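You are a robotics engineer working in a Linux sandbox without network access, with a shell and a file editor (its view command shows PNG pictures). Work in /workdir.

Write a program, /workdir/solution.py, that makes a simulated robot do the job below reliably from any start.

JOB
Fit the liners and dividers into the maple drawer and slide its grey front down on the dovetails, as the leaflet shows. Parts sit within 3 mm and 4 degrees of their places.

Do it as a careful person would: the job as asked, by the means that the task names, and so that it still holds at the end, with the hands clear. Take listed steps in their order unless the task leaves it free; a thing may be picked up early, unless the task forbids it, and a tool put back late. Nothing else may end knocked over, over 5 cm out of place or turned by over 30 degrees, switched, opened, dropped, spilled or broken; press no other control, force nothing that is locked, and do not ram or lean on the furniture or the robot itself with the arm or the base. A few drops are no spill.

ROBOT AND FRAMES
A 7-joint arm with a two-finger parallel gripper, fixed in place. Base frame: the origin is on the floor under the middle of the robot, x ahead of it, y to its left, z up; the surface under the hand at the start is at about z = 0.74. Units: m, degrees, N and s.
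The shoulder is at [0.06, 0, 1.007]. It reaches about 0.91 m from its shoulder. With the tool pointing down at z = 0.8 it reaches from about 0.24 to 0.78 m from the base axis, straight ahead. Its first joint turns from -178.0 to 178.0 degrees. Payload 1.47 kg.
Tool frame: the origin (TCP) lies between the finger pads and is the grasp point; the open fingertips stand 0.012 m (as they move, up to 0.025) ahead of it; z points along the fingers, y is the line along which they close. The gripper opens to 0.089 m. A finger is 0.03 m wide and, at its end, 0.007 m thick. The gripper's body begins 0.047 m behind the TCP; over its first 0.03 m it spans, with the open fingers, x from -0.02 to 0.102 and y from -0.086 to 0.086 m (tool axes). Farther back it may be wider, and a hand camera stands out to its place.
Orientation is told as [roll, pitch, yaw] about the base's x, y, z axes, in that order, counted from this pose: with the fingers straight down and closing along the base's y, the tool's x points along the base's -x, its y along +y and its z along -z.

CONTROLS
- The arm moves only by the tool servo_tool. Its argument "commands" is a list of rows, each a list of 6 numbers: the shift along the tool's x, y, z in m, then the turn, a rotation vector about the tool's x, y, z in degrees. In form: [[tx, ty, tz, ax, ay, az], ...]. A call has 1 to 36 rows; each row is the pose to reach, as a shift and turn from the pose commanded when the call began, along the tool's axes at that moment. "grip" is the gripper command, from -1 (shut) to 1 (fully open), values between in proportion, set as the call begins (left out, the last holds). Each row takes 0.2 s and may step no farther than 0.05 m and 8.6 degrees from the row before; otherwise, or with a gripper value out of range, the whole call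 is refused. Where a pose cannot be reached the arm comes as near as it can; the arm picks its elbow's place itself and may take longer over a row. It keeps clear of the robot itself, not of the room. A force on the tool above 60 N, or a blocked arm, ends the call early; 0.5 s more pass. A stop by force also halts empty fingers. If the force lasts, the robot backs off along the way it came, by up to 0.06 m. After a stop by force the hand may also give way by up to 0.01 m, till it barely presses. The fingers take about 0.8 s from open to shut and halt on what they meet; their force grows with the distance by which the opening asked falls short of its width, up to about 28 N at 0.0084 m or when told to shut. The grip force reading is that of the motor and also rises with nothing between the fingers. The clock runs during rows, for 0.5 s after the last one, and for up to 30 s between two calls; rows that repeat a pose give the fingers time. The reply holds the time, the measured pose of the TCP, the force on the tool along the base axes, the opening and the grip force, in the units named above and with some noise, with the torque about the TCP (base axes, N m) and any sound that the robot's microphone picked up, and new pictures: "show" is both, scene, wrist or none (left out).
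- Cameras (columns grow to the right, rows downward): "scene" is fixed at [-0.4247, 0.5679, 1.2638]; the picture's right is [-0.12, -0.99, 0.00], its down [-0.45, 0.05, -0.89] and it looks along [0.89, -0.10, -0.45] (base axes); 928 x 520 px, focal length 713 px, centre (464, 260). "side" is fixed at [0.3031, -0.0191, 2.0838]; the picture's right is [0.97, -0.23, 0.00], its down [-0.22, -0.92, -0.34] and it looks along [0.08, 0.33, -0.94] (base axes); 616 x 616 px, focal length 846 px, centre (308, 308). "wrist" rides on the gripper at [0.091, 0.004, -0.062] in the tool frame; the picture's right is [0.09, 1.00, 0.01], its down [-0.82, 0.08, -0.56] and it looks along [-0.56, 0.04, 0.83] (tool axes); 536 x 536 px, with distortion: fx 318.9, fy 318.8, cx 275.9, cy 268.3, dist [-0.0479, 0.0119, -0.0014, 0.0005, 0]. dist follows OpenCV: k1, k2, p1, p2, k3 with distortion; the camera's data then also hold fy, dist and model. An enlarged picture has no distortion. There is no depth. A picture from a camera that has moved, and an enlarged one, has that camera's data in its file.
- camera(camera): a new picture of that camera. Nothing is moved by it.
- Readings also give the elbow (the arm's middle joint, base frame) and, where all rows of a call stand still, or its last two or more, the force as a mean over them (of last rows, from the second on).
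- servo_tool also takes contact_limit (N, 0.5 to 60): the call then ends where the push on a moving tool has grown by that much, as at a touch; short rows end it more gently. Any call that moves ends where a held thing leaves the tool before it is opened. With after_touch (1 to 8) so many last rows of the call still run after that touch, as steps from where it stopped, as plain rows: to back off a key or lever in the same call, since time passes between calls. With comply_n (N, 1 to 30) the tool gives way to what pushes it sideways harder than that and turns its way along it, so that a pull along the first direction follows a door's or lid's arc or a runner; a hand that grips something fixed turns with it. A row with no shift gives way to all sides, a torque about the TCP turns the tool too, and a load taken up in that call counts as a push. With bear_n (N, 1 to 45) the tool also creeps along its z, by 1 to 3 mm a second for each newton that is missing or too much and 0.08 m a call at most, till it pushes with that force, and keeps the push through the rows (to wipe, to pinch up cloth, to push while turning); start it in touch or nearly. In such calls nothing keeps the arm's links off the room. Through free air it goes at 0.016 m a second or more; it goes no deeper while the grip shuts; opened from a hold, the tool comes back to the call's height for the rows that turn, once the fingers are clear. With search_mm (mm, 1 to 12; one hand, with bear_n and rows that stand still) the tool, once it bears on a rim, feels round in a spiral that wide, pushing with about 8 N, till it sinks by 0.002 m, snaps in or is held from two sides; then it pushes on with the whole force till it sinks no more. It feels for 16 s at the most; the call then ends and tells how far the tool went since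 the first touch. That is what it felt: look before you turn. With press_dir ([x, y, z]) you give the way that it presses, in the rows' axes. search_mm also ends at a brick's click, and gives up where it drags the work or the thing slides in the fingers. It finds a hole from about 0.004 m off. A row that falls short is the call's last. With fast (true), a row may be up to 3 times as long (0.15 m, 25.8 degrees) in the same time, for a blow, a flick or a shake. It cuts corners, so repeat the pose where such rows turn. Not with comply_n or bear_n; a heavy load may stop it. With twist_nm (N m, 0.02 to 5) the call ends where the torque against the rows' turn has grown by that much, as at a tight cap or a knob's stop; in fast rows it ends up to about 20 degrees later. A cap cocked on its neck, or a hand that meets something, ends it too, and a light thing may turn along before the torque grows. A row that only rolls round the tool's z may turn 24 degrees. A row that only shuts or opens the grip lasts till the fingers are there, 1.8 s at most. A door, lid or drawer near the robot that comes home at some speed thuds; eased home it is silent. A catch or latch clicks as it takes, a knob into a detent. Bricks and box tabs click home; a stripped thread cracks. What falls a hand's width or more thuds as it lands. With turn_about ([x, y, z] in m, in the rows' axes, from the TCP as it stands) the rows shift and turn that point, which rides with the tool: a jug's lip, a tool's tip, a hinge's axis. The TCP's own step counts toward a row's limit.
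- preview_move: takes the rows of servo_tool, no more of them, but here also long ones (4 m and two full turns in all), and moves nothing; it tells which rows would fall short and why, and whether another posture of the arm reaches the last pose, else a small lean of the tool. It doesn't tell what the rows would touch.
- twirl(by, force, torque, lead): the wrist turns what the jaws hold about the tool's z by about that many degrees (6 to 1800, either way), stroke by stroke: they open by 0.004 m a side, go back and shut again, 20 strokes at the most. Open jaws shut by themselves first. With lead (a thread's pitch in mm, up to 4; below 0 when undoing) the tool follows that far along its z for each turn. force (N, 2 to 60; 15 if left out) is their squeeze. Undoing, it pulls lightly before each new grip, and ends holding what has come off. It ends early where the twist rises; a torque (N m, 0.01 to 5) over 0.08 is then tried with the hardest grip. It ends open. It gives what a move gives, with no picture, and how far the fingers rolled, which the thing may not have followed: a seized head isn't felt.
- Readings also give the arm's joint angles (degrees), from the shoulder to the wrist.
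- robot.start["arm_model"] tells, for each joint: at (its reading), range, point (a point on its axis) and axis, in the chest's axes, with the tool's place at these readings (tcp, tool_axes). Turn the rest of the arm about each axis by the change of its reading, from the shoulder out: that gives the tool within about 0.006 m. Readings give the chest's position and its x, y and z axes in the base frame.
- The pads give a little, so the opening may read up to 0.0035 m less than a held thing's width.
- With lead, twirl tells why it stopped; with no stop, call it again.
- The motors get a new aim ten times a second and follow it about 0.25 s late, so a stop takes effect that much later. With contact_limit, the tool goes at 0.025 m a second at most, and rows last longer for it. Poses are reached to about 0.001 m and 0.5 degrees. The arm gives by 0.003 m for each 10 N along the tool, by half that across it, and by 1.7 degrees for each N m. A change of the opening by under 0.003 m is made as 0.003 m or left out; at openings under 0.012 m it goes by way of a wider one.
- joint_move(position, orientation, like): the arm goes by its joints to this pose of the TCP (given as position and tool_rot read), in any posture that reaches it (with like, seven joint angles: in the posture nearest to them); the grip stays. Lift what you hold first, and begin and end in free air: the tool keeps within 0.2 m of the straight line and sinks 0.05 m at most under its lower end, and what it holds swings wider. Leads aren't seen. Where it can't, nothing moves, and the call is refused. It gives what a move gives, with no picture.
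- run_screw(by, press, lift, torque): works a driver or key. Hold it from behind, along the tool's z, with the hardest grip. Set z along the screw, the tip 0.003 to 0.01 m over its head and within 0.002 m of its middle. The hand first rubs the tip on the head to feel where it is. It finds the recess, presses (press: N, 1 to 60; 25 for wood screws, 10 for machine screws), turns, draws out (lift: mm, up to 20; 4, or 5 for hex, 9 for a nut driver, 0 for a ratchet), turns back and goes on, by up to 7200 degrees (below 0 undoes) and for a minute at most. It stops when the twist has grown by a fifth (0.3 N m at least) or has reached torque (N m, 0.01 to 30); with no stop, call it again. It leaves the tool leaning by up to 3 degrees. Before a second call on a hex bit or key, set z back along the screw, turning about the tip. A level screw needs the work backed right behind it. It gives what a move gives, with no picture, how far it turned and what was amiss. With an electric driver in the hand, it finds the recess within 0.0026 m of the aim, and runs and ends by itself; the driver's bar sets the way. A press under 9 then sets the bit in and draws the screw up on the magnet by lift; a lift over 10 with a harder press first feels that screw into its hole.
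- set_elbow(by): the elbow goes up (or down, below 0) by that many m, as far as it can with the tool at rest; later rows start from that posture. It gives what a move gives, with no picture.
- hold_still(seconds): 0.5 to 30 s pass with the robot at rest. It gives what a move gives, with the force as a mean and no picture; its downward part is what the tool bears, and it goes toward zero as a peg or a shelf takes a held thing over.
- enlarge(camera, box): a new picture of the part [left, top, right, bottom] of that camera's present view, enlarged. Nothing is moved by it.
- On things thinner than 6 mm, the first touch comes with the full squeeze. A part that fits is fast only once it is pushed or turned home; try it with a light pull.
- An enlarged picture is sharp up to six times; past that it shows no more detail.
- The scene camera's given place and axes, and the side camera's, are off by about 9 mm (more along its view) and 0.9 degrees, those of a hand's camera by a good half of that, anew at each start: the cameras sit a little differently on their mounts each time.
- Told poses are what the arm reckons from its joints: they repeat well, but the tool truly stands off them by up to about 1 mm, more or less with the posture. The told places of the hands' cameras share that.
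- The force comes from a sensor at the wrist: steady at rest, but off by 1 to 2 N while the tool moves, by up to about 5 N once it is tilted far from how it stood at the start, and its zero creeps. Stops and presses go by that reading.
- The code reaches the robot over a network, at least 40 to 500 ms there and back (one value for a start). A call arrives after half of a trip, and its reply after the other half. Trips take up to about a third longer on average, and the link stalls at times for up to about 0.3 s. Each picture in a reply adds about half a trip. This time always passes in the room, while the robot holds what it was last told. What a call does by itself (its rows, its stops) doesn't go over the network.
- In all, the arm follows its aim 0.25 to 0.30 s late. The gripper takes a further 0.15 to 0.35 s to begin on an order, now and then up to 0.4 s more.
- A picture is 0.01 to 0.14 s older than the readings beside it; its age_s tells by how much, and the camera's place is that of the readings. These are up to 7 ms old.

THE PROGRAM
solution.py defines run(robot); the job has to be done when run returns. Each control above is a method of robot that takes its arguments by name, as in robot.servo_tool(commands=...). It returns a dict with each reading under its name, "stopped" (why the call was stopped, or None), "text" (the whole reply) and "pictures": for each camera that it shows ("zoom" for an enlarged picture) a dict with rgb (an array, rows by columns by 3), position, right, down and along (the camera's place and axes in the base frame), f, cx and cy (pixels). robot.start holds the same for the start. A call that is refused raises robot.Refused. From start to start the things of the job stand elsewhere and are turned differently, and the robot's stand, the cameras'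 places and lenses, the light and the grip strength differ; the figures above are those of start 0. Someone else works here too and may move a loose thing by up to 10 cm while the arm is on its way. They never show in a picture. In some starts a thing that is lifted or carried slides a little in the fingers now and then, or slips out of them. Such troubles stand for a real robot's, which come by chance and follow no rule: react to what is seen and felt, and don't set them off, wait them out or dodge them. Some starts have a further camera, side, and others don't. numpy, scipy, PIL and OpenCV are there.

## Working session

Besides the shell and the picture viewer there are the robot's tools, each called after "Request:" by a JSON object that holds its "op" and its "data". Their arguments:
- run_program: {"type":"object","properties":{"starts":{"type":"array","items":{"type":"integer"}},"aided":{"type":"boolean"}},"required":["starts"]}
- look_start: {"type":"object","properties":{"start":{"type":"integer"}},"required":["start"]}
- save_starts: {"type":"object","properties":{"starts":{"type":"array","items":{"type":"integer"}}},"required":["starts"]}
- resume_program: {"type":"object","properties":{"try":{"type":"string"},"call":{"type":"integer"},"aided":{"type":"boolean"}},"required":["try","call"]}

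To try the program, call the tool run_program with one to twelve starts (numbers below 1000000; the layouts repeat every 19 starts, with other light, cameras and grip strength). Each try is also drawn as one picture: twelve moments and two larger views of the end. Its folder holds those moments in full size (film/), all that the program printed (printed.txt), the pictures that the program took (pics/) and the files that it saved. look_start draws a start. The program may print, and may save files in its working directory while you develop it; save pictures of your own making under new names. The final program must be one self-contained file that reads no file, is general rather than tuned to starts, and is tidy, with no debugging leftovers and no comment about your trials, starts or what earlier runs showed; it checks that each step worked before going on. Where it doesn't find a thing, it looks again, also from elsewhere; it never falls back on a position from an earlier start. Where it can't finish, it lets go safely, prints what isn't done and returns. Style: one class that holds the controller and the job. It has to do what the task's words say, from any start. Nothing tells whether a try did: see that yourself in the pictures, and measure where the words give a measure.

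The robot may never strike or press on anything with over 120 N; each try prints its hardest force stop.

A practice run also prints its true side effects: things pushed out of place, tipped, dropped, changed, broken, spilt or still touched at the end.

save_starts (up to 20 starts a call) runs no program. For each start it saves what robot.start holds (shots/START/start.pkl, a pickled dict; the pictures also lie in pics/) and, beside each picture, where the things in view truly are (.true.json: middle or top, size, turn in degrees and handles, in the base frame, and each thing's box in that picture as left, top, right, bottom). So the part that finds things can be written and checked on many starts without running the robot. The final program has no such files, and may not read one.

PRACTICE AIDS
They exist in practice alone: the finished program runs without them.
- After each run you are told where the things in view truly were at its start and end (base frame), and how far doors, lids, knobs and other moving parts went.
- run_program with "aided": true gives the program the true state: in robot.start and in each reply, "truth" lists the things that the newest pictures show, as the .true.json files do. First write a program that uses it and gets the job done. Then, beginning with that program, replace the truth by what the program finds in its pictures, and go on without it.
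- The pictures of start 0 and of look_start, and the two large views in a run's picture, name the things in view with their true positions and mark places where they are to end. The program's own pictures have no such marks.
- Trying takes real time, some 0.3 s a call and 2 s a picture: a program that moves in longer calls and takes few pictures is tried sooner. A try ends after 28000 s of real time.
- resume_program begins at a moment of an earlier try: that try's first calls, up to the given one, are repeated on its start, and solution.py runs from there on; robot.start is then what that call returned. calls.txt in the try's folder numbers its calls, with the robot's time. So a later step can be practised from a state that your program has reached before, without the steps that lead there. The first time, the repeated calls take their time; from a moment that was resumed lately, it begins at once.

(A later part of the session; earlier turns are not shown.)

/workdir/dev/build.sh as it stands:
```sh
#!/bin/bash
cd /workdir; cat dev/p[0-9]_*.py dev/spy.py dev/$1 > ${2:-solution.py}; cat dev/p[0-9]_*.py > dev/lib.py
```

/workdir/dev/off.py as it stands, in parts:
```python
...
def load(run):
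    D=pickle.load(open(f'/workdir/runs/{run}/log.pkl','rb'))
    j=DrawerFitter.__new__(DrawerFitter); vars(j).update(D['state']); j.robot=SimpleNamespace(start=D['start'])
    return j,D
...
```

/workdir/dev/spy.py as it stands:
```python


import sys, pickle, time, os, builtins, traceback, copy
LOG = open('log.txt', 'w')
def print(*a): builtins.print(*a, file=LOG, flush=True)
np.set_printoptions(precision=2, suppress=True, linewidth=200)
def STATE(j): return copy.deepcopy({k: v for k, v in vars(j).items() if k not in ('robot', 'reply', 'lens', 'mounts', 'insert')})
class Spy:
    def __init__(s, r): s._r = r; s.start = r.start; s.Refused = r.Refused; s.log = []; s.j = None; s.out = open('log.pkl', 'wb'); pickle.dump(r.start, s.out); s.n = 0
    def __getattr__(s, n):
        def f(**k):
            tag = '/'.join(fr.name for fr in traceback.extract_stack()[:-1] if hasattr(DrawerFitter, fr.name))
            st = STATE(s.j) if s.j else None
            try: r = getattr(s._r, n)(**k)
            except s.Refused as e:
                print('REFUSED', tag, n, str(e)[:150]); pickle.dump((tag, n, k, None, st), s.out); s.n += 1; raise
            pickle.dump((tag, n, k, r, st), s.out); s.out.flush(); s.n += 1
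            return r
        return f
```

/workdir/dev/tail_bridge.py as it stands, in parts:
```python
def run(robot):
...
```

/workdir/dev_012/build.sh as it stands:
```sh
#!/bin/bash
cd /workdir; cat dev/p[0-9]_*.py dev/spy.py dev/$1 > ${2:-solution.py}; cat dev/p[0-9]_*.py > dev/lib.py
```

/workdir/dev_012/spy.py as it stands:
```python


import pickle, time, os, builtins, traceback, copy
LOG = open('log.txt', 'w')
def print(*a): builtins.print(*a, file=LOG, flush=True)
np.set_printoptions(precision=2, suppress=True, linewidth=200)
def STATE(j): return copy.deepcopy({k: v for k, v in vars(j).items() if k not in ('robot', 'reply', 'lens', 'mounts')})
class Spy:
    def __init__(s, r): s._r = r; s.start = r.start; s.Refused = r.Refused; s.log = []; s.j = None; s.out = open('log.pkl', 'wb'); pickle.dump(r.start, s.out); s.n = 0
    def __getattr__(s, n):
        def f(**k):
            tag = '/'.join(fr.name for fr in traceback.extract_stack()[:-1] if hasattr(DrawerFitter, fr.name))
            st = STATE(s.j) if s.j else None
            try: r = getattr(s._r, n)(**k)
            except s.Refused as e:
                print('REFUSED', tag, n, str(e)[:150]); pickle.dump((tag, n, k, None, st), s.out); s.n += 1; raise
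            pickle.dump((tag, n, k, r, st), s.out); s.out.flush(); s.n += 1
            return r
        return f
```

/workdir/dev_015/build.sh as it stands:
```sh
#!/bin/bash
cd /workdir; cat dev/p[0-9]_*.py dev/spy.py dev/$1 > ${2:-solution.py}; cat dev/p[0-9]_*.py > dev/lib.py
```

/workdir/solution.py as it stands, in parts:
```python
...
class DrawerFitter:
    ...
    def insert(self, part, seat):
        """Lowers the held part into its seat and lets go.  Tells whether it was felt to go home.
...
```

Request:
{"op": "run_program", "data": {"starts": [0,1,3,6,8,11,14,16], "aided": true}}

```text
start 0: the program crashed; ended at 2 s after 1 calls; force stops 0; side effects: none; picture: runs/025_start0/film.png
truly, at the start (base frame, m): open drawer shell middle [0.403, 0.441, 0.772], turned -40.0 degrees; grey drawer front middle [0.19, 0.721, 0.798], turned -139.0 degrees; side liner middle [0.595, 0.251, 0.771], turned -139.0 degrees; end liner middle [0.255, 0.645, 0.771], turned 41.0 degrees; side liner middle [0.307, 0.585, 0.771], turned -139.0 degrees; end liner middle [0.577, 0.29, 0.771], turned -139.0 degrees; long divider middle [0.543, 0.311, 0.771], turned 41.0 degrees; long divider middle [0.229, 0.675, 0.771], turned -139.0 degrees; long divider middle [0.621, 0.221, 0.771], turned -139.0 degrees; cross divider middle [0.281, 0.615, 0.771], turned -139.0 degrees; short divider middle [0.558, 0.101, 0.771], turned 41.0 degrees; short divider middle [0.616, 0.152, 0.771], turned 38.0 degrees; short divider middle [0.685, 0.211, 0.771], turned 41.0 degrees; short divider middle [0.749, 0.266, 0.771], turned 41.0 degrees; drawer leaflet middle [0.631, 0.621, 0.873], turned -45.0 degrees; black lead plug middle [0.724, 0.08, 0.746],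 turned -66.0 degrees
truly, at the end (base frame, m): open drawer shell middle [0.403, 0.441, 0.772], turned -40.0 degrees; grey drawer front middle [0.19, 0.721, 0.798], turned -139.0 degrees; side liner middle [0.595, 0.251, 0.771], turned -139.0 degrees; end liner middle [0.255, 0.645, 0.771], turned 41.0 degrees; side liner middle [0.307, 0.585, 0.771], turned -139.0 degrees; end liner middle [0.577, 0.29, 0.771], turned -139.0 degrees; long divider middle [0.543, 0.311, 0.771], turned 41.0 degrees; long divider middle [0.229, 0.675, 0.771], turned -139.0 degrees; long divider middle [0.621, 0.221, 0.771], turned -139.0 degrees; cross divider middle [0.281, 0.615, 0.771], turned -139.0 degrees; short divider middle [0.558, 0.101, 0.771], turned 41.0 degrees; short divider middle [0.616, 0.152, 0.771], turned 38.0 degrees; short divider middle [0.685, 0.211, 0.771], turned 41.0 degrees; short divider middle [0.749, 0.266, 0.771], turned 41.0 degrees
Traceback (most recent call last):
  File "solution.py", line 1903, in run
    j.run()
    ~~~~~^^
  File "solution.py", line 1842, in run
    self.survey()
    ~~~~~~~~~~~^^
  File "solution.py", line 878, in survey
    self.move(shift(z=max(0, TABLE + 380 - self.aim[2, 3])) @ self.aim, grip=-0.9)
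    ~~~~~~~~~^^^^^^^^^^^^^^^^^^^^^^^^^^^^^^^^^^^^^^^^^^^^^^^^^^^^^^^^^^^^^^^^^^^^^
  File "solution.py", line 374, in move
    return all(self.rows(path[k:k + 30], **options) for k in range(1, len(path), 30))
  File "solution.py", line 374, in <genexpr>
    return all(self.rows(path[k:k + 30], **options) for k in range(1, len(path), 30))
               ~~~~~~~~~^^^^^^^^^^^^^^^^^^^^^^^^^^^
  File "solution.py", line 348, in rows
    self.read(self.robot.servo_tool(commands=commands, **options))
              ~~~~~~~~~~~~~~~~~~~~~^^^^^^^^^^^^^^^^^^^^^^^^^^^^^^
  File "solution.py", line 1866, in f
    pickle.dump((tag, n, k, r, st), s.out); s.out.flush(); s.n += 1
    ~~~~~~~~~~~^^^^^^^^^^^^^^^^^^^^^^^^^^^
AttributeError: Can't get local object 'run.<locals>.plan'

start 1: the program crashed; ended at 1 s after 1 calls; force stops 0; side effects: none; picture: runs/025_start1/film.png
truly, at the start (base frame, m): open drawer shell middle [0.387, 0.347, 0.764], turned -61.0 degrees; grey drawer front middle [0.184, 0.631, 0.789], turned -143.0 degrees; side liner middle [0.286, 0.497, 0.763], turned 37.0 degrees; end liner middle [0.241, 0.556, 0.763], turned 37.0 degrees; side liner middle [0.263, 0.527, 0.763], turned 37.0 degrees; end liner middle [0.219, 0.586, 0.763], turned 37.0 degrees; long divider middle [0.578, 0.112, 0.763], turned 37.0 degrees; long divider middle [0.533, 0.171, 0.763], turned 37.0 degrees; long divider middle [0.556, 0.141, 0.763], turned 37.0 degrees; cross divider middle [0.511, 0.2, 0.763], turned 37.0 degrees; short divider middle [0.512, 0.004, 0.763], turned 37.0 degrees; short divider middle [0.575, 0.051, 0.763], turned 37.0 degrees; short divider middle [0.638, 0.099, 0.763], turned 37.0 degrees; short divider middle [0.7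, 0.146, 0.763], turned 37.0 degrees; drawer leaflet middle [0.6, 0.517, 0.867], turned -59.0 degrees
truly, at the end (base frame, m): open drawer shell middle [0.387, 0.347, 0.764], turned -61.0 degrees; grey drawer front middle [0.184, 0.631, 0.789], turned -143.0 degrees; side liner middle [0.286, 0.497, 0.763], turned 37.0 degrees; end liner middle [0.241, 0.556, 0.763], turned 37.0 degrees; side liner middle [0.263, 0.527, 0.763], turned 37.0 degrees; end liner middle [0.219, 0.586, 0.763], turned 37.0 degrees; long divider middle [0.578, 0.112, 0.763], turned 37.0 degrees; long divider middle [0.533, 0.171, 0.763], turned 37.0 degrees; long divider middle [0.556, 0.141, 0.763], turned 37.0 degrees; cross divider middle [0.511, 0.2, 0.763], turned 37.0 degrees; short divider middle [0.512, 0.004, 0.763], turned 37.0 degrees; short divider middle [0.575, 0.051, 0.763], turned 37.0 degrees; short divider middle [0.638, 0.099, 0.763], turned 37.0 degrees; short divider middle [0.7, 0.146, 0.763], turned 37.0 degrees
Traceback (most recent call last):
  File "solution.py", line 1903, in run
    j.run()
    ~~~~~^^
  File "solution.py", line 1842, in run
    self.survey()
    ~~~~~~~~~~~^^
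  File "solution.py", line 878, in survey
    self.move(shift(z=max(0, TABLE + 380 - self.aim[2, 3])) @ self.aim, grip=-0.9)
    ~~~~~~~~~^^^^^^^^^^^^^^^^^^^^^^^^^^^^^^^^^^^^^^^^^^^^^^^^^^^^^^^^^^^^^^^^^^^^^
  File "solution.py", line 374, in move
    return all(self.rows(path[k:k + 30], **options) for k in range(1, len(path), 30))
  File "solution.py", line 374, in <genexpr>
    return all(self.rows(path[k:k + 30], **options) for k in range(1, len(path), 30))
               ~~~~~~~~~^^^^^^^^^^^^^^^^^^^^^^^^^^^
  File "solution.py", line 348, in rows
    self.read(self.robot.servo_tool(commands=commands, **options))
              ~~~~~~~~~~~~~~~~~~~~~^^^^^^^^^^^^^^^^^^^^^^^^^^^^^^
  File "solution.py", line 1866, in f
    pickle.dump((tag, n, k, r, st), s.out); s.out.flush(); s.n += 1
    ~~~~~~~~~~~^^^^^^^^^^^^^^^^^^^^^^^^^^^
AttributeError: Can't get local object 'run.<locals>.plan'

start 3: the program crashed; ended at 2 s after 1 calls; force stops 0; side effects: none; picture: runs/025_start3/film.png
truly, at the start (base frame, m): open drawer shell middle [0.411, 0.283, 0.767], turned 99.0 degrees; grey drawer front middle [0.36, 0.619, 0.792], turned -165.0 degrees; side liner middle [0.376, 0.562, 0.766], turned 15.0 degrees; end liner middle [0.53, -0.015, 0.766], turned -165.0 degrees; side liner middle [0.386, 0.525, 0.766], turned -165.0 degrees; end liner middle [0.5, 0.096, 0.766], turned -165.0 degrees; long divider middle [0.405, 0.451, 0.766], turned -165.0 degrees; long divider middle [0.395, 0.488, 0.766], turned -165.0 degrees; long divider middle [0.51, 0.059, 0.766], turned 15.0 degrees; cross divider middle [0.52, 0.022, 0.766], turned -165.0 degrees; short divider middle [0.425, -0.093, 0.766], turned 15.0 degrees; short divider middle [0.503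, -0.072, 0.766], turned 15.0 degrees; short divider middle [0.582, -0.051, 0.766], turned 15.0 degrees; short divider middle [0.656, -0.031, 0.766], turned 17.0 degrees; black lead middle [0.478, -0.207, 0.738]; black lead plug middle [0.593, -0.21, 0.742], turned -102.0 degrees
truly, at the end (base frame, m): open drawer shell middle [0.411, 0.283, 0.767], turned 99.0 degrees; grey drawer front middle [0.36, 0.619, 0.792], turned -165.0 degrees; side liner middle [0.376, 0.562, 0.766], turned 15.0 degrees; end liner middle [0.53, -0.015, 0.766], turned -165.0 degrees; side liner middle [0.386, 0.525, 0.766], turned -165.0 degrees; end liner middle [0.5, 0.096, 0.766], turned -165.0 degrees; long divider middle [0.405, 0.451, 0.766], turned -165.0 degrees; long divider middle [0.395, 0.488, 0.766], turned -165.0 degrees; long divider middle [0.51, 0.059, 0.766], turned 15.0 degrees; cross divider middle [0.52, 0.022, 0.766], turned -165.0 degrees; short divider middle [0.425, -0.093, 0.766], turned 15.0 degrees; short divider middle [0.503, -0.072, 0.766], turned 15.0 degrees; short divider middle [0.582, -0.051, 0.766], turned 15.0 degrees; short divider middle [0.656, -0.031, 0.766], turned 17.0 degrees; black lead middle [0.478, -0.207, 0.738]; black lead plug middle [0.593, -0.21, 0.742], turned -102.0 degrees
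Traceback (most recent call last):
  File "solution.py", line 1903, in run
    j.run()
    ~~~~~^^
  File "solution.py", line 1842, in run
    self.survey()
    ~~~~~~~~~~~^^
  File "solution.py", line 878, in survey
    self.move(shift(z=max(0, TABLE + 380 - self.aim[2, 3])) @ self.aim, grip=-0.9)
    ~~~~~~~~~^^^^^^^^^^^^^^^^^^^^^^^^^^^^^^^^^^^^^^^^^^^^^^^^^^^^^^^^^^^^^^^^^^^^^
  File "solution.py", line 374, in move
    return all(self.rows(path[k:k + 30], **options) for k in range(1, len(path), 30))
  File "solution.py", line 374, in <genexpr>
    return all(self.rows(path[k:k + 30], **options) for k in range(1, len(path), 30))
               ~~~~~~~~~^^^^^^^^^^^^^^^^^^^^^^^^^^^
  File "solution.py", line 348, in rows
    self.read(self.robot.servo_tool(commands=commands, **options))
              ~~~~~~~~~~~~~~~~~~~~~^^^^^^^^^^^^^^^^^^^^^^^^^^^^^^
  File "solution.py", line 1866, in f
    pickle.dump((tag, n, k, r, st), s.out); s.out.flush(); s.n += 1
    ~~~~~~~~~~~^^^^^^^^^^^^^^^^^^^^^^^^^^^
AttributeError: Can't get local object 'run.<locals>.plan'

start 6: the program crashed; ended at 1 s after 1 calls; force stops 0; side effects: none; picture: runs/025_start6/film.png
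truly, at the start (base frame, m): open drawer shell middle [0.412, -0.026, 0.771], turned 174.0 degrees; grey drawer front middle [0.504, 0.334, 0.796], turned 169.0 degrees; side liner middle [0.469, 0.161, 0.77], turned -11.0 degrees; end liner middle [0.492, 0.275, 0.77], turned -11.0 degrees; side liner middle [0.484, 0.237, 0.77], turned 169.0 degrees; end liner middle [0.374, -0.311, 0.77], turned -11.0 degrees; long divider middle [0.397, -0.197, 0.77], turned -11.0 degrees; long divider middle [0.389, -0.235, 0.77], turned -11.0 degrees; long divider middle [0.382, -0.273, 0.77], turned -11.0 degrees; cross divider middle [0.477, 0.199, 0.77], turned 169.0 degrees; short divider middle [0.244, -0.334, 0.77], turned -11.0 degrees; short divider middle [0.324, -0.35, 0.77], turned -11.0 degrees; short divider middle [0.405, -0.367, 0.77], turned -11.0 degrees; short divider middle [0.497, -0.385, 0.77], turned -13.0 degrees; black lead plug middle [0.325, -0.417, 0.745], turned -79.0 degrees; black lead plug middle [0.337, -0.507, 0.745], turned -99.0 degrees
truly, at the end (base frame, m): open drawer shell middle [0.412, -0.026, 0.771], turned 174.0 degrees; grey drawer front middle [0.504, 0.334, 0.796], turned 169.0 degrees; side liner middle [0.469, 0.161, 0.77], turned -11.0 degrees; end liner middle [0.492, 0.275, 0.77], turned -11.0 degrees; side liner middle [0.484, 0.237, 0.77], turned 169.0 degrees; end liner middle [0.374, -0.311, 0.77], turned -11.0 degrees; long divider middle [0.397, -0.197, 0.77], turned -11.0 degrees; long divider middle [0.389, -0.235, 0.77], turned -11.0 degrees; long divider middle [0.382, -0.273, 0.77], turned -11.0 degrees; cross divider middle [0.477, 0.199, 0.77], turned 169.0 degrees; short divider middle [0.244, -0.334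, 0.77], turned -11.0 degrees; short divider middle [0.324, -0.35, 0.77], turned -11.0 degrees; short divider middle [0.405, -0.367, 0.77], turned -11.0 degrees; short divider middle [0.497, -0.385, 0.77], turned -13.0 degrees; black lead plug middle [0.325, -0.417, 0.745], turned -79.0 degrees
Traceback (most recent call last):
  File "solution.py", line 1903, in run
    j.run()
    ~~~~~^^
  File "solution.py", line 1842, in run
    self.survey()
    ~~~~~~~~~~~^^
  File "solution.py", line 878, in survey
    self.move(shift(z=max(0, TABLE + 380 - self.aim[2, 3])) @ self.aim, grip=-0.9)
    ~~~~~~~~~^^^^^^^^^^^^^^^^^^^^^^^^^^^^^^^^^^^^^^^^^^^^^^^^^^^^^^^^^^^^^^^^^^^^^
  File "solution.py", line 374, in move
    return all(self.rows(path[k:k + 30], **options) for k in range(1, len(path), 30))
  File "solution.py", line 374, in <genexpr>
    return all(self.rows(path[k:k + 30], **options) for k in range(1, len(path), 30))
               ~~~~~~~~~^^^^^^^^^^^^^^^^^^^^^^^^^^^
  File "solution.py", line 348, in rows
    self.read(self.robot.servo_tool(commands=commands, **options))
              ~~~~~~~~~~~~~~~~~~~~~^^^^^^^^^^^^^^^^^^^^^^^^^^^^^^
  File "solution.py", line 1866, in f
    pickle.dump((tag, n, k, r, st), s.out); s.out.flush(); s.n += 1
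    ~~~~~~~~~~~^^^^^^^^^^^^^^^^^^^^^^^^^^^
AttributeError: Can't get local object 'run.<locals>.plan'

start 8: the program crashed; ended at 1 s after 1 calls; force stops 0; side effects: none; picture: runs/025_start8/film.png
truly, at the start (base frame, m): open drawer shell middle [0.339, 0.402, 0.778], turned 50.0 degrees; grey drawer front middle [0.181, 0.737, 0.798], turned 38.0 degrees; side liner middle [0.235, 0.539, 0.778], turned 38.0 degrees; end liner middle [0.188, 0.599, 0.778], turned 38.0 degrees; side liner middle [0.165, 0.629, 0.778], turned 38.0 degrees; end liner middle [0.212, 0.569, 0.778], turned 38.0 degrees; long divider middle [0.461, 0.248, 0.778], turned 38.0 degrees; long divider middle [0.485, 0.218, 0.778], turned 38.0 degrees; long divider middle [0.508, 0.188, 0.778], turned 38.0 degrees; cross divider middle [0.531, 0.158, 0.778], turned 38.0 degrees; short divider middle [0.465, 0.047, 0.778], turned 38.0 degrees; short divider middle [0.529, 0.096, 0.778], turned 38.0 degrees; short divider middle [0.599, 0.151, 0.778], turned 38.0 degrees; short divider middle [0.656, 0.195, 0.778], turned 38.0 degrees; drawer leaflet middle [0.541, 0.592, 0.881], turned -54.0 degrees
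truly, at the end (base frame, m): open drawer shell middle [0.339, 0.402, 0.778], turned 50.0 degrees; grey drawer front middle [0.181, 0.737, 0.798], turned 38.0 degrees; side liner middle [0.235, 0.539, 0.778], turned 38.0 degrees; end liner middle [0.188, 0.599, 0.778], turned 38.0 degrees; side liner middle [0.165, 0.629, 0.778], turned 38.0 degrees; end liner middle [0.212, 0.569, 0.778], turned 38.0 degrees; long divider middle [0.461, 0.248, 0.778], turned 38.0 degrees; long divider middle [0.485, 0.218, 0.778], turned 38.0 degrees; long divider middle [0.508, 0.188, 0.778], turned 38.0 degrees; cross divider middle [0.531, 0.158, 0.778], turned 38.0 degrees; short divider middle [0.465, 0.047, 0.778], turned 38.0 degrees; short divider middle [0.529, 0.096, 0.778], turned 38.0 degrees; short divider middle [0.599, 0.151, 0.778], turned 38.0 degrees; short divider middle [0.656, 0.195, 0.778], turned 38.0 degrees; drawer leaflet middle [0.541, 0.592, 0.881], turned -54.0 degrees
Traceback (most recent call last):
  File "solution.py", line 1903, in run
    j.run()
    ~~~~~^^
  File "solution.py", line 1842, in run
    self.survey()
    ~~~~~~~~~~~^^
  File "solution.py", line 878, in survey
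    self.move(shift(z=max(0, TABLE + 380 - self.aim[2, 3])) @ self.aim, grip=-0.9)
    ~~~~~~~~~^^^^^^^^^^^^^^^^^^^^^^^^^^^^^^^^^^^^^^^^^^^^^^^^^^^^^^^^^^^^^^^^^^^^^
  File "solution.py", line 374, in move
    return all(self.rows(path[k:k + 30], **options) for k in range(1, len(path), 30))
  File "solution.py", line 374, in <genexpr>
    return all(self.rows(path[k:k + 30], **options) for k in range(1, len(path), 30))
               ~~~~~~~~~^^^^^^^^^^^^^^^^^^^^^^^^^^^
  File "solution.py", line 348, in rows
    self.read(self.robot.servo_tool(commands=commands, **options))
              ~~~~~~~~~~~~~~~~~~~~~^^^^^^^^^^^^^^^^^^^^^^^^^^^^^^
  File "solution.py", line 1866, in f
    pickle.dump((tag, n, k, r, st), s.out); s.out.flush(); s.n += 1
    ~~~~~~~~~~~^^^^^^^^^^^^^^^^^^^^^^^^^^^
AttributeError: Can't get local object 'run.<locals>.plan'

start 11: the program crashed; ended at 1 s after 1 calls; force stops 0; side effects: none; picture: runs/025_start11/film.png
truly, at the start (base frame, m): open drawer shell middle [0.348, 0.308, 0.76], turned -46.0 degrees; grey drawer front middle [0.179, 0.591, 0.784], turned -143.0 degrees; side liner middle [0.281, 0.458, 0.759], turned 37.0 degrees; end liner middle [0.259, 0.487, 0.759], turned -143.0 degrees; side liner middle [0.531, 0.132, 0.759], turned -143.0 degrees; end liner middle [0.508, 0.162, 0.759], turned -143.0 degrees; long divider middle [0.236, 0.517, 0.759], turned 37.0 degrees; long divider middle [0.575, 0.074, 0.759], turned 37.0 degrees; long divider middle [0.553, 0.103, 0.759], turned 37.0 degrees; cross divider middle [0.214, 0.546, 0.759], turned -143.0 degrees; short divider middle [0.515, -0.03, 0.759], turned 37.0 degrees; short divider middle [0.573, 0.013, 0.759], turned 37.0 degrees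; short divider middle [0.635, 0.061, 0.759], turned 37.0 degrees; short divider middle [0.698, 0.109, 0.759], turned 37.0 degrees; drawer leaflet middle [0.583, 0.457, 0.863], turned -52.0 degrees
truly, at the end (base frame, m): open drawer shell middle [0.348, 0.308, 0.76], turned -46.0 degrees; grey drawer front middle [0.179, 0.591, 0.784], turned -143.0 degrees; side liner middle [0.281, 0.458, 0.759], turned 37.0 degrees; end liner middle [0.259, 0.487, 0.759], turned -143.0 degrees; side liner middle [0.531, 0.132, 0.759], turned -143.0 degrees; end liner middle [0.508, 0.162, 0.759], turned -143.0 degrees; long divider middle [0.236, 0.517, 0.759], turned 37.0 degrees; long divider middle [0.575, 0.074, 0.759], turned 37.0 degrees; long divider middle [0.553, 0.103, 0.759], turned 37.0 degrees; cross divider middle [0.214, 0.546, 0.759], turned -143.0 degrees; short divider middle [0.515, -0.03, 0.759], turned 37.0 degrees; short divider middle [0.573, 0.013, 0.759], turned 37.0 degrees; short divider middle [0.635, 0.061, 0.759], turned 37.0 degrees; short divider middle [0.698, 0.109, 0.759], turned 37.0 degrees; drawer leaflet middle [0.583, 0.457, 0.863], turned -52.0 degrees
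Traceback (most recent call last):
  File "solution.py", line 1903, in run
    j.run()
    ~~~~~^^
  File "solution.py", line 1842, in run
    self.survey()
    ~~~~~~~~~~~^^
  File "solution.py", line 878, in survey
    self.move(shift(z=max(0, TABLE + 380 - self.aim[2, 3])) @ self.aim, grip=-0.9)
    ~~~~~~~~~^^^^^^^^^^^^^^^^^^^^^^^^^^^^^^^^^^^^^^^^^^^^^^^^^^^^^^^^^^^^^^^^^^^^^
  File "solution.py", line 374, in move
    return all(self.rows(path[k:k + 30], **options) for k in range(1, len(path), 30))
  File "solution.py", line 374, in <genexpr>
    return all(self.rows(path[k:k + 30], **options) for k in range(1, len(path), 30))
               ~~~~~~~~~^^^^^^^^^^^^^^^^^^^^^^^^^^^
  File "solution.py", line 348, in rows
    self.read(self.robot.servo_tool(commands=commands, **options))
              ~~~~~~~~~~~~~~~~~~~~~^^^^^^^^^^^^^^^^^^^^^^^^^^^^^^
  File "solution.py", line 1866, in f
    pickle.dump((tag, n, k, r, st), s.out); s.out.flush(); s.n += 1
    ~~~~~~~~~~~^^^^^^^^^^^^^^^^^^^^^^^^^^^
AttributeError: Can't get local object 'run.<locals>.plan'

start 14: the program crashed; ended at 2 s after 1 calls; force stops 0; side effects: none; picture: runs/025_start14/film.png
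truly, at the start (base frame, m): open drawer shell middle [0.488, 0.245, 0.765], turned -76.0 degrees; grey drawer front middle [0.423, 0.606, 0.789], turned -168.0 degrees; side liner middle [0.562, -0.032, 0.764], turned 12.0 degrees; end liner middle [0.459, 0.44, 0.764], turned 12.0 degrees; side liner middle [0.436, 0.55, 0.764], turned 12.0 degrees; end liner middle [0.554, 0.004, 0.764], turned 12.0 degrees; long divider middle [0.444, 0.513, 0.764], turned 12.0 degrees; long divider middle [0.546, 0.041, 0.764], turned 12.0 degrees; long divider middle [0.538, 0.077, 0.764], turned 12.0 degrees; cross divider middle [0.451, 0.477, 0.764], turned 12.0 degrees; short divider middle [0.456, -0.103, 0.764], turned 12.0 degrees; short divider middle [0.534, -0.086, 0.764], turned 12.0 degrees; short divider middle [0.611, -0.069, 0.764], turned 12.0 degrees; short divider middle [0.689, -0.052, 0.764], turned 12.0 degrees; drawer leaflet middle [0.752, 0.333, 0.867], turned -81.0 degrees
truly, at the end (base frame, m): open drawer shell middle [0.488, 0.245, 0.765], turned -76.0 degrees; grey drawer front middle [0.423, 0.606, 0.789], turned -168.0 degrees; side liner middle [0.562, -0.032, 0.764], turned 12.0 degrees; end liner middle [0.459, 0.44, 0.764], turned 12.0 degrees; side liner middle [0.436, 0.55, 0.764], turned 12.0 degrees; end liner middle [0.554, 0.004, 0.764], turned 12.0 degrees; long divider middle [0.444, 0.513, 0.764], turned 12.0 degrees; long divider middle [0.546, 0.041, 0.764], turned 12.0 degrees; long divider middle [0.538, 0.077, 0.764], turned 12.0 degrees; cross divider middle [0.451, 0.477, 0.764], turned 12.0 degrees; short divider middle [0.456, -0.103, 0.764], turned 12.0 degrees; short divider middle [0.534, -0.086, 0.764], turned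 12.0 degrees; short divider middle [0.611, -0.069, 0.764], turned 12.0 degrees; short divider middle [0.689, -0.052, 0.764], turned 12.0 degrees
Traceback (most recent call last):
  File "solution.py", line 1903, in run
    j.run()
    ~~~~~^^
  File "solution.py", line 1842, in run
    self.survey()
    ~~~~~~~~~~~^^
  File "solution.py", line 878, in survey
    self.move(shift(z=max(0, TABLE + 380 - self.aim[2, 3])) @ self.aim, grip=-0.9)
    ~~~~~~~~~^^^^^^^^^^^^^^^^^^^^^^^^^^^^^^^^^^^^^^^^^^^^^^^^^^^^^^^^^^^^^^^^^^^^^
  File "solution.py", line 374, in move
    return all(self.rows(path[k:k + 30], **options) for k in range(1, len(path), 30))
  File "solution.py", line 374, in <genexpr>
    return all(self.rows(path[k:k + 30], **options) for k in range(1, len(path), 30))
               ~~~~~~~~~^^^^^^^^^^^^^^^^^^^^^^^^^^^
  File "solution.py", line 348, in rows
    self.read(self.robot.servo_tool(commands=commands, **options))
              ~~~~~~~~~~~~~~~~~~~~~^^^^^^^^^^^^^^^^^^^^^^^^^^^^^^
  File "solution.py", line 1866, in f
    pickle.dump((tag, n, k, r, st), s.out); s.out.flush(); s.n += 1
    ~~~~~~~~~~~^^^^^^^^^^^^^^^^^^^^^^^^^^^
AttributeError: Can't get local object 'run.<locals>.plan'

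start 16: the program crashed; ended at 1 s after 1 calls; force stops 0; side effects: none; picture: runs/025_start16/film.png
truly, at the start (base frame, m): open drawer shell middle [0.42, -0.03, 0.768], turned 171.0 degrees; grey drawer front middle [0.532, 0.336, 0.794], turned 167.0 degrees; side liner middle [0.408, -0.191, 0.767], turned -13.0 degrees; end liner middle [0.507, 0.196, 0.767], turned 167.0 degrees; side liner middle [0.398, -0.23, 0.767], turned -13.0 degrees; end liner middle [0.38, -0.307, 0.767], turned 167.0 degrees; long divider middle [0.509, 0.238, 0.767], turned -13.0 degrees; long divider middle [0.49, 0.161, 0.767], turned 167.0 degrees; long divider middle [0.389, -0.268, 0.767], turned -13.0 degrees; cross divider middle [0.518, 0.276, 0.767], turned 167.0 degrees; short divider middle [0.246, -0.326, 0.767], turned -13.0 degrees; short divider middle [0.328, -0.346, 0.767], turned -13.0 degrees; short divider middle [0.41, -0.365, 0.767], turned -13.0 degrees; short divider middle [0.492, -0.384, 0.767], turned -13.0 degrees; drawer leaflet middle [0.701, -0.051, 0.869], turned -103.0 degrees
truly, at the end (base frame, m): open drawer shell middle [0.42, -0.03, 0.768], turned 171.0 degrees; grey drawer front middle [0.532, 0.336, 0.794], turned 167.0 degrees; side liner middle [0.408, -0.191, 0.767], turned -13.0 degrees; end liner middle [0.507, 0.196, 0.767], turned 167.0 degrees; side liner middle [0.398, -0.23, 0.767], turned -13.0 degrees; end liner middle [0.38, -0.307, 0.767], turned 167.0 degrees; long divider middle [0.509, 0.238, 0.767], turned -13.0 degrees; long divider middle [0.49, 0.161, 0.767], turned 167.0 degrees; long divider middle [0.389, -0.268, 0.767], turned -13.0 degrees; cross divider middle [0.518,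 0.276, 0.767], turned 167.0 degrees; short divider middle [0.246, -0.326, 0.767], turned -13.0 degrees; short divider middle [0.328, -0.346, 0.767], turned -13.0 degrees; short divider middle [0.41, -0.365, 0.767], turned -13.0 degrees; short divider middle [0.492, -0.384, 0.767], turned -13.0 degrees; drawer leaflet middle [0.701, -0.051, 0.869], turned -103.0 degrees
Traceback (most recent call last):
  File "solution.py", line 1903, in run
    j.run()
    ~~~~~^^
  File "solution.py", line 1842, in run
    self.survey()
    ~~~~~~~~~~~^^
  File "solution.py", line 878, in survey
    self.move(shift(z=max(0, TABLE + 380 - self.aim[2, 3])) @ self.aim, grip=-0.9)
    ~~~~~~~~~^^^^^^^^^^^^^^^^^^^^^^^^^^^^^^^^^^^^^^^^^^^^^^^^^^^^^^^^^^^^^^^^^^^^^
  File "solution.py", line 374, in move
    return all(self.rows(path[k:k + 30], **options) for k in range(1, len(path), 30))
  File "solution.py", line 374, in <genexpr>
    return all(self.rows(path[k:k + 30], **options) for k in range(1, len(path), 30))
               ~~~~~~~~~^^^^^^^^^^^^^^^^^^^^^^^^^^^
  File "solution.py", line 348, in rows
    self.read(self.robot.servo_tool(commands=commands, **options))
              ~~~~~~~~~~~~~~~~~~~~~^^^^^^^^^^^^^^^^^^^^^^^^^^^^^^
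  File "solution.py", line 1866, in f
    pickle.dump((tag, n, k, r, st), s.out); s.out.flush(); s.n += 1
    ~~~~~~~~~~~^^^^^^^^^^^^^^^^^^^^^^^^^^^
AttributeError: Can't get local object 'run.<locals>.plan'
```

```bash
cd /workdir && sed -i "s/'mounts', 'insert')})/'mounts') and not callable(v)})/" dev/spy.py && grep -n "def STATE" dev/spy.py && dev/build.sh tail_bridge.py && mkdir -p /tmp/smk && cd /tmp/smk && cat > t.py <<'EOF'
import sys,pickle; sys.path.insert(0,'/workdir')
import solution
f=open('/workdir/runs/025_start0/log.pkl','rb'); st=pickle.load(f)
class R:
    class Refused(Exception): pass
    start=st
    def servo_tool(s,**k): return dict(st,stopped=None,text='')
    def joint_move(s,**k): raise R.Refused('x')
solution.run(R())
EOF
python3 t.py
```

```text
7:def STATE(j): return copy.deepcopy({k: v for k, v in vars(j).items() if k not in ('robot', 'reply', 'lens', 'mounts') and not callable(v)})
END 10 0.0 up 0 of 1
```

Request:
{"op": "run_program", "data": {"starts": [0,1,3,6,8,11,14,16], "aided": true}}

```text
start 0: the program ran to its end; ended at 199 s after 97 calls; force stops 0; side effects: none; picture: runs/026_start0/film.png
truly, at the start (base frame, m): open drawer shell middle [0.403, 0.441, 0.772], turned -40.0 degrees; grey drawer front middle [0.19, 0.721, 0.798], turned -139.0 degrees; side liner middle [0.595, 0.251, 0.771], turned -139.0 degrees; end liner middle [0.255, 0.645, 0.771], turned 41.0 degrees; side liner middle [0.307, 0.585, 0.771], turned -139.0 degrees; end liner middle [0.577, 0.29, 0.771], turned -139.0 degrees; long divider middle [0.543, 0.311, 0.771], turned 41.0 degrees; long divider middle [0.229, 0.675, 0.771], turned -139.0 degrees; long divider middle [0.621, 0.221, 0.771], turned -139.0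 degrees; cross divider middle [0.281, 0.615, 0.771], turned -139.0 degrees; short divider middle [0.558, 0.101, 0.771], turned 41.0 degrees; short divider middle [0.616, 0.152, 0.771], turned 38.0 degrees; short divider middle [0.685, 0.211, 0.771], turned 41.0 degrees; short divider middle [0.749, 0.266, 0.771], turned 41.0 degrees; drawer leaflet middle [0.631, 0.621, 0.873], turned -45.0 degrees; black lead plug middle [0.724, 0.08, 0.746], turned -66.0 degrees
truly, at the end (base frame, m): open drawer shell middle [0.403, 0.441, 0.772], turned -40.0 degrees; grey drawer front middle [0.19, 0.721, 0.798], turned -139.0 degrees; side liner middle [0.316, 0.52, 0.775], turned -130.0 degrees; end liner middle [0.255, 0.645, 0.771], turned 41.0 degrees; side liner middle [0.307, 0.585, 0.771], turned -139.0 degrees; end liner middle [0.577, 0.29, 0.771], turned -139.0 degrees; long divider middle [0.543, 0.311, 0.771], turned 41.0 degrees; long divider middle [0.229, 0.675, 0.771], turned -139.0 degrees; long divider middle [0.621, 0.221, 0.771], turned -139.0 degrees; cross divider middle [0.281, 0.615, 0.771], turned -139.0 degrees; short divider middle [0.558, 0.101, 0.771], turned 41.0 degrees; short divider middle [0.616, 0.152, 0.771], turned 38.0 degrees; short divider middle [0.685, 0.211, 0.771], turned 41.0 degrees; short divider middle [0.749, 0.266, 0.771], turned 41.0 degrees; drawer leaflet middle [0.631, 0.621, 0.873], turned -45.0 degrees
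END 97 198.7 up 1 of 1

start 1: the program ran to its end; ended at 404 s after 194 calls; force stops 0; side effects: none; picture: runs/026_start1/film.png
truly, at the start (base frame, m): open drawer shell middle [0.387, 0.347, 0.764], turned -61.0 degrees; grey drawer front middle [0.184, 0.631, 0.789], turned -143.0 degrees; side liner middle [0.286, 0.497, 0.763], turned 37.0 degrees; end liner middle [0.241, 0.556, 0.763], turned 37.0 degrees; side liner middle [0.263, 0.527, 0.763], turned 37.0 degrees; end liner middle [0.219, 0.586, 0.763], turned 37.0 degrees; long divider middle [0.578, 0.112, 0.763], turned 37.0 degrees; long divider middle [0.533, 0.171, 0.763], turned 37.0 degrees; long divider middle [0.556, 0.141, 0.763], turned 37.0 degrees; cross divider middle [0.511, 0.2, 0.763], turned 37.0 degrees; short divider middle [0.512, 0.004, 0.763], turned 37.0 degrees; short divider middle [0.575, 0.051, 0.763], turned 37.0 degrees; short divider middle [0.638, 0.099, 0.763], turned 37.0 degrees; short divider middle [0.7, 0.146, 0.763], turned 37.0 degrees; drawer leaflet middle [0.6, 0.517, 0.867], turned -59.0 degrees
truly, at the end (base frame, m): open drawer shell middle [0.386, 0.347, 0.764], turned -61.0 degrees; grey drawer front middle [0.184, 0.631, 0.789], turned -143.0 degrees; side liner middle [0.337, 0.445, 0.767], turned -151.0 degrees; end liner middle [0.241, 0.556, 0.763], turned 37.0 degrees; side liner middle [0.263, 0.527, 0.763], turned 37.0 degrees; end liner middle [0.219, 0.586, 0.763], turned 37.0 degrees; long divider middle [0.578, 0.112, 0.763], turned 37.0 degrees; long divider middle [0.533, 0.171, 0.763], turned 37.0 degrees; long divider middle [0.556, 0.141, 0.763], turned 37.0 degrees; cross divider middle [0.511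, 0.2, 0.763], turned 37.0 degrees; short divider middle [0.512, 0.004, 0.763], turned 37.0 degrees; short divider middle [0.575, 0.051, 0.763], turned 37.0 degrees; short divider middle [0.638, 0.099, 0.763], turned 37.0 degrees; short divider middle [0.7, 0.146, 0.763], turned 37.0 degrees; drawer leaflet middle [0.6, 0.517, 0.867], turned -59.0 degrees
END 194 404.1 up 1 of 1

start 3: the program ran to its end; ended at 336 s after 151 calls; force stops 0; side effects: none; picture: runs/026_start3/film.png
truly, at the start (base frame, m): open drawer shell middle [0.411, 0.283, 0.767], turned 99.0 degrees; grey drawer front middle [0.36, 0.619, 0.792], turned -165.0 degrees; side liner middle [0.376, 0.562, 0.766], turned 15.0 degrees; end liner middle [0.53, -0.015, 0.766], turned -165.0 degrees; side liner middle [0.386, 0.525, 0.766], turned -165.0 degrees; end liner middle [0.5, 0.096, 0.766], turned -165.0 degrees; long divider middle [0.405, 0.451, 0.766], turned -165.0 degrees; long divider middle [0.395, 0.488, 0.766], turned -165.0 degrees; long divider middle [0.51, 0.059, 0.766], turned 15.0 degrees; cross divider middle [0.52, 0.022, 0.766], turned -165.0 degrees; short divider middle [0.425, -0.093, 0.766], turned 15.0 degrees; short divider middle [0.503, -0.072, 0.766], turned 15.0 degrees; short divider middle [0.582, -0.051, 0.766], turned 15.0 degrees; short divider middle [0.656, -0.031, 0.766], turned 17.0 degrees; black lead middle [0.478, -0.207, 0.738]; black lead plug middle [0.593, -0.21, 0.742], turned -102.0 degrees
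truly, at the end (base frame, m): open drawer shell middle [0.411, 0.282, 0.767], turned 99.0 degrees; grey drawer front middle [0.36, 0.619, 0.792], turned -165.0 degrees; side liner middle [0.376, 0.562, 0.766], turned 15.0 degrees; end liner middle [0.53, -0.015, 0.766], turned -165.0 degrees; side liner middle [0.425, 0.169, 0.769], turned 9.0 degrees; end liner middle [0.5, 0.096, 0.766], turned -165.0 degrees; long divider middle [0.406, 0.447, 0.766], turned -165.0 degrees; long divider middle [0.395, 0.491, 0.766], turned -165.0 degrees; long divider middle [0.51, 0.059, 0.766], turned 15.0 degrees; cross divider middle [0.52, 0.022, 0.766], turned -165.0 degrees; short divider middle [0.425, -0.093, 0.766], turned 15.0 degrees; short divider middle [0.503, -0.072, 0.766], turned 15.0 degrees; short divider middle [0.582, -0.051, 0.766], turned 15.0 degrees; short divider middle [0.656, -0.031, 0.766], turned 17.0 degrees; drawer leaflet middle [0.703, 0.412, 0.868], turned -76.0 degrees
END 151 334.9 up 1 of 1

start 6: the program ran to its end; ended at 573 s after 251 calls; force stops 0; side effects: none; picture: runs/026_start6/film.png
truly, at the start (base frame, m): open drawer shell middle [0.412, -0.026, 0.771], turned 174.0 degrees; grey drawer front middle [0.504, 0.334, 0.796], turned 169.0 degrees; side liner middle [0.469, 0.161, 0.77], turned -11.0 degrees; end liner middle [0.492, 0.275, 0.77], turned -11.0 degrees; side liner middle [0.484, 0.237, 0.77], turned 169.0 degrees; end liner middle [0.374, -0.311, 0.77], turned -11.0 degrees; long divider middle [0.397, -0.197, 0.77], turned -11.0 degrees; long divider middle [0.389, -0.235, 0.77], turned -11.0 degrees; long divider middle [0.382, -0.273, 0.77], turned -11.0 degrees; cross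 divider middle [0.477, 0.199, 0.77], turned 169.0 degrees; short divider middle [0.244, -0.334, 0.77], turned -11.0 degrees; short divider middle [0.324, -0.35, 0.77], turned -11.0 degrees; short divider middle [0.405, -0.367, 0.77], turned -11.0 degrees; short divider middle [0.497, -0.385, 0.77], turned -13.0 degrees; black lead plug middle [0.325, -0.417, 0.745], turned -79.0 degrees; black lead plug middle [0.337, -0.507, 0.745], turned -99.0 degrees
truly, at the end (base frame, m): open drawer shell middle [0.412, -0.027, 0.771], turned 174.0 degrees; grey drawer front middle [0.504, 0.334, 0.796], turned 169.0 degrees; side liner middle [0.533, 0.169, 0.852], turned 81.0 degrees; end liner middle [0.492, 0.275, 0.77], turned -11.0 degrees; side liner middle [0.484, 0.237, 0.77], turned 169.0 degrees; end liner middle [0.374, -0.311, 0.77], turned -11.0 degrees; long divider middle [0.397, -0.197, 0.77], turned -11.0 degrees; long divider middle [0.389, -0.235, 0.77], turned -11.0 degrees; long divider middle [0.382, -0.273, 0.77], turned -11.0 degrees; cross divider middle [0.474, 0.199, 0.77], turned 169.0 degrees; short divider middle [0.244, -0.334, 0.77], turned -11.0 degrees; short divider middle [0.324, -0.35, 0.77], turned -11.0 degrees; short divider middle [0.405, -0.367, 0.77], turned -11.0 degrees; short divider middle [0.497, -0.385, 0.77], turned -13.0 degrees; drawer leaflet middle [0.679, -0.031, 0.872], turned -102.0 degrees
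END 251 572.6 up 0 of 1

start 8: the program ran to its end; ended at 603 s after 261 calls; force stops 0; side effects: none; picture: runs/026_start8/film.png
truly, at the start (base frame, m): open drawer shell middle [0.339, 0.402, 0.778], turned 50.0 degrees; grey drawer front middle [0.181, 0.737, 0.798], turned 38.0 degrees; side liner middle [0.235, 0.539, 0.778], turned 38.0 degrees; end liner middle [0.188, 0.599, 0.778], turned 38.0 degrees; side liner middle [0.165, 0.629, 0.778], turned 38.0 degrees; end liner middle [0.212, 0.569, 0.778], turned 38.0 degrees; long divider middle [0.461, 0.248, 0.778], turned 38.0 degrees; long divider middle [0.485, 0.218, 0.778], turned 38.0 degrees; long divider middle [0.508, 0.188, 0.778], turned 38.0 degrees; cross divider middle [0.531, 0.158, 0.778], turned 38.0 degrees; short divider middle [0.465, 0.047, 0.778], turned 38.0 degrees; short divider middle [0.529, 0.096, 0.778], turned 38.0 degrees; short divider middle [0.599, 0.151, 0.778], turned 38.0 degrees; short divider middle [0.656, 0.195, 0.778], turned 38.0 degrees; drawer leaflet middle [0.541, 0.592, 0.881], turned -54.0 degrees
truly, at the end (base frame, m): open drawer shell middle [0.339, 0.402, 0.778], turned 50.0 degrees; grey drawer front middle [0.181, 0.737, 0.798], turned 38.0 degrees; side liner middle [0.264, 0.319, 0.781], turned -40.0 degrees; end liner middle [0.188, 0.599, 0.778], turned 38.0 degrees; side liner middle [0.407, 0.49, 0.781], turned 140.0 degrees; end liner middle [0.414, 0.34, 0.781], turned 50.0 degrees; long divider middle [0.461, 0.248, 0.778], turned 38.0 degrees; long divider middle [0.485, 0.218, 0.778], turned 38.0 degrees; long divider middle [0.508, 0.188, 0.778], turned 38.0 degrees; cross divider middle [0.531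, 0.158, 0.778], turned 38.0 degrees; short divider middle [0.465, 0.047, 0.778], turned 38.0 degrees; short divider middle [0.529, 0.096, 0.778], turned 38.0 degrees; short divider middle [0.599, 0.151, 0.778], turned 38.0 degrees; short divider middle [0.656, 0.195, 0.778], turned 38.0 degrees; drawer leaflet middle [0.541, 0.592, 0.881], turned -54.0 degrees
END 261 602.0 up 3 of 3

start 11: the program ran to its end; ended at 583 s after 250 calls; force stops 0; side effects: none; picture: runs/026_start11/film.png
truly, at the start (base frame, m): open drawer shell middle [0.348, 0.308, 0.76], turned -46.0 degrees; grey drawer front middle [0.179, 0.591, 0.784], turned -143.0 degrees; side liner middle [0.281, 0.458, 0.759], turned 37.0 degrees; end liner middle [0.259, 0.487, 0.759], turned -143.0 degrees; side liner middle [0.531, 0.132, 0.759], turned -143.0 degrees; end liner middle [0.508, 0.162, 0.759], turned -143.0 degrees; long divider middle [0.236, 0.517, 0.759], turned 37.0 degrees; long divider middle [0.575, 0.074, 0.759], turned 37.0 degrees; long divider middle [0.553, 0.103, 0.759], turned 37.0 degrees; cross divider middle [0.214, 0.546, 0.759], turned -143.0 degrees; short divider middle [0.515, -0.03, 0.759], turned 37.0 degrees; short divider middle [0.573, 0.013, 0.759], turned 37.0 degrees; short divider middle [0.635, 0.061, 0.759], turned 37.0 degrees; short divider middle [0.698, 0.109, 0.759], turned 37.0 degrees; drawer leaflet middle [0.583, 0.457, 0.863], turned -52.0 degrees
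truly, at the end (base frame, m): open drawer shell middle [0.349, 0.31, 0.76], turned -46.0 degrees; grey drawer front middle [0.179, 0.591, 0.784], turned -143.0 degrees; side liner middle [0.428, 0.235, 0.763], turned 44.0 degrees; end liner middle [0.259, 0.487, 0.759], turned -143.0 degrees; side liner middle [0.276, 0.391, 0.763], turned -136.0 degrees; end liner middle [0.28, 0.244, 0.763], turned 134.0 degrees; long divider middle [0.236, 0.517, 0.759], turned 37.0 degrees; long divider middle [0.575, 0.074, 0.759], turned 37.0 degrees; long divider middle [0.553, 0.103, 0.759], turned 37.0 degrees; cross divider middle [0.214, 0.546, 0.759], turned -143.0 degrees; short divider middle [0.515, -0.03, 0.759], turned 37.0 degrees; short divider middle [0.573, 0.013, 0.759], turned 37.0 degrees; short divider middle [0.635, 0.061, 0.759], turned 37.0 degrees; short divider middle [0.698, 0.109, 0.759], turned 37.0 degrees; drawer leaflet middle [0.583, 0.457, 0.863], turned -52.0 degrees
END 250 582.8 flat 3 of 3

start 14: the program ran to its end; ended at 357 s after 152 calls; force stops 0; side effects: none; picture: runs/026_start14/film.png
truly, at the start (base frame, m): open drawer shell middle [0.488, 0.245, 0.765], turned -76.0 degrees; grey drawer front middle [0.423, 0.606, 0.789], turned -168.0 degrees; side liner middle [0.562, -0.032, 0.764], turned 12.0 degrees; end liner middle [0.459, 0.44, 0.764], turned 12.0 degrees; side liner middle [0.436, 0.55, 0.764], turned 12.0 degrees; end liner middle [0.554, 0.004, 0.764], turned 12.0 degrees; long divider middle [0.444, 0.513, 0.764], turned 12.0 degrees; long divider middle [0.546, 0.041, 0.764], turned 12.0 degrees; long divider middle [0.538, 0.077, 0.764], turned 12.0 degrees; cross divider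 middle [0.451, 0.477, 0.764], turned 12.0 degrees; short divider middle [0.456, -0.103, 0.764], turned 12.0 degrees; short divider middle [0.534, -0.086, 0.764], turned 12.0 degrees; short divider middle [0.611, -0.069, 0.764], turned 12.0 degrees; short divider middle [0.689, -0.052, 0.764], turned 12.0 degrees; drawer leaflet middle [0.752, 0.333, 0.867], turned -81.0 degrees
truly, at the end (base frame, m): open drawer shell middle [0.488, 0.245, 0.765], turned -76.0 degrees; grey drawer front middle [0.423, 0.606, 0.789], turned -168.0 degrees; side liner middle [0.466, 0.353, 0.767], turned -166.0 degrees; end liner middle [0.459, 0.44, 0.764], turned 12.0 degrees; side liner middle [0.436, 0.55, 0.764], turned 12.0 degrees; end liner middle [0.554, 0.004, 0.764], turned 12.0 degrees; long divider middle [0.444, 0.513, 0.764], turned 12.0 degrees; long divider middle [0.546, 0.041, 0.764], turned 12.0 degrees; long divider middle [0.538, 0.077, 0.764], turned 12.0 degrees; cross divider middle [0.451, 0.477, 0.764], turned 12.0 degrees; short divider middle [0.456, -0.103, 0.764], turned 12.0 degrees; short divider middle [0.534, -0.086, 0.764], turned 12.0 degrees; short divider middle [0.611, -0.069, 0.764], turned 12.0 degrees; short divider middle [0.689, -0.052, 0.764], turned 12.0 degrees; drawer leaflet middle [0.752, 0.333, 0.867], turned -81.0 degrees
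END 152 355.7 up 1 of 1

start 16: the program ran to its end; ended at 495 s after 242 calls; force stops 0; side effects: none; picture: runs/026_start16/film.png
truly, at the start (base frame, m): open drawer shell middle [0.42, -0.03, 0.768], turned 171.0 degrees; grey drawer front middle [0.532, 0.336, 0.794], turned 167.0 degrees; side liner middle [0.408, -0.191, 0.767], turned -13.0 degrees; end liner middle [0.507, 0.196, 0.767], turned 167.0 degrees; side liner middle [0.398, -0.23, 0.767], turned -13.0 degrees; end liner middle [0.38, -0.307, 0.767], turned 167.0 degrees; long divider middle [0.509, 0.238, 0.767], turned -13.0 degrees; long divider middle [0.49, 0.161, 0.767], turned 167.0 degrees; long divider middle [0.389, -0.268, 0.767], turned -13.0 degrees; cross divider middle [0.518, 0.276, 0.767], turned 167.0 degrees; short divider middle [0.246, -0.326, 0.767], turned -13.0 degrees; short divider middle [0.328, -0.346, 0.767], turned -13.0 degrees; short divider middle [0.41, -0.365, 0.767], turned -13.0 degrees; short divider middle [0.492, -0.384, 0.767], turned -13.0 degrees; drawer leaflet middle [0.701, -0.051, 0.869], turned -103.0 degrees
truly, at the end (base frame, m): open drawer shell middle [0.42, -0.03, 0.768], turned 171.0 degrees; grey drawer front middle [0.532, 0.336, 0.794], turned 167.0 degrees; side liner middle [0.407, -0.19, 0.767], turned -13.0 degrees; end liner middle [0.507, 0.196, 0.767], turned 167.0 degrees; side liner middle [0.381, -0.242, 0.769], turned -13.0 degrees; end liner middle [0.38, -0.307, 0.767], turned 167.0 degrees; long divider middle [0.509, 0.238, 0.767], turned -13.0 degrees; long divider middle [0.49, 0.161, 0.767], turned 167.0 degrees; long divider middle [0.388, -0.272, 0.768], turned -13.0 degrees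; cross divider middle [0.518, 0.276, 0.767], turned 167.0 degrees; short divider middle [0.246, -0.326, 0.767], turned -13.0 degrees; short divider middle [0.328, -0.346, 0.767], turned -13.0 degrees; short divider middle [0.41, -0.365, 0.767], turned -13.0 degrees; short divider middle [0.492, -0.384, 0.767], turned -13.0 degrees; drawer leaflet middle [0.701, -0.051, 0.869], turned -103.0 degrees
END 242 495.2 flat 0 of 1
```

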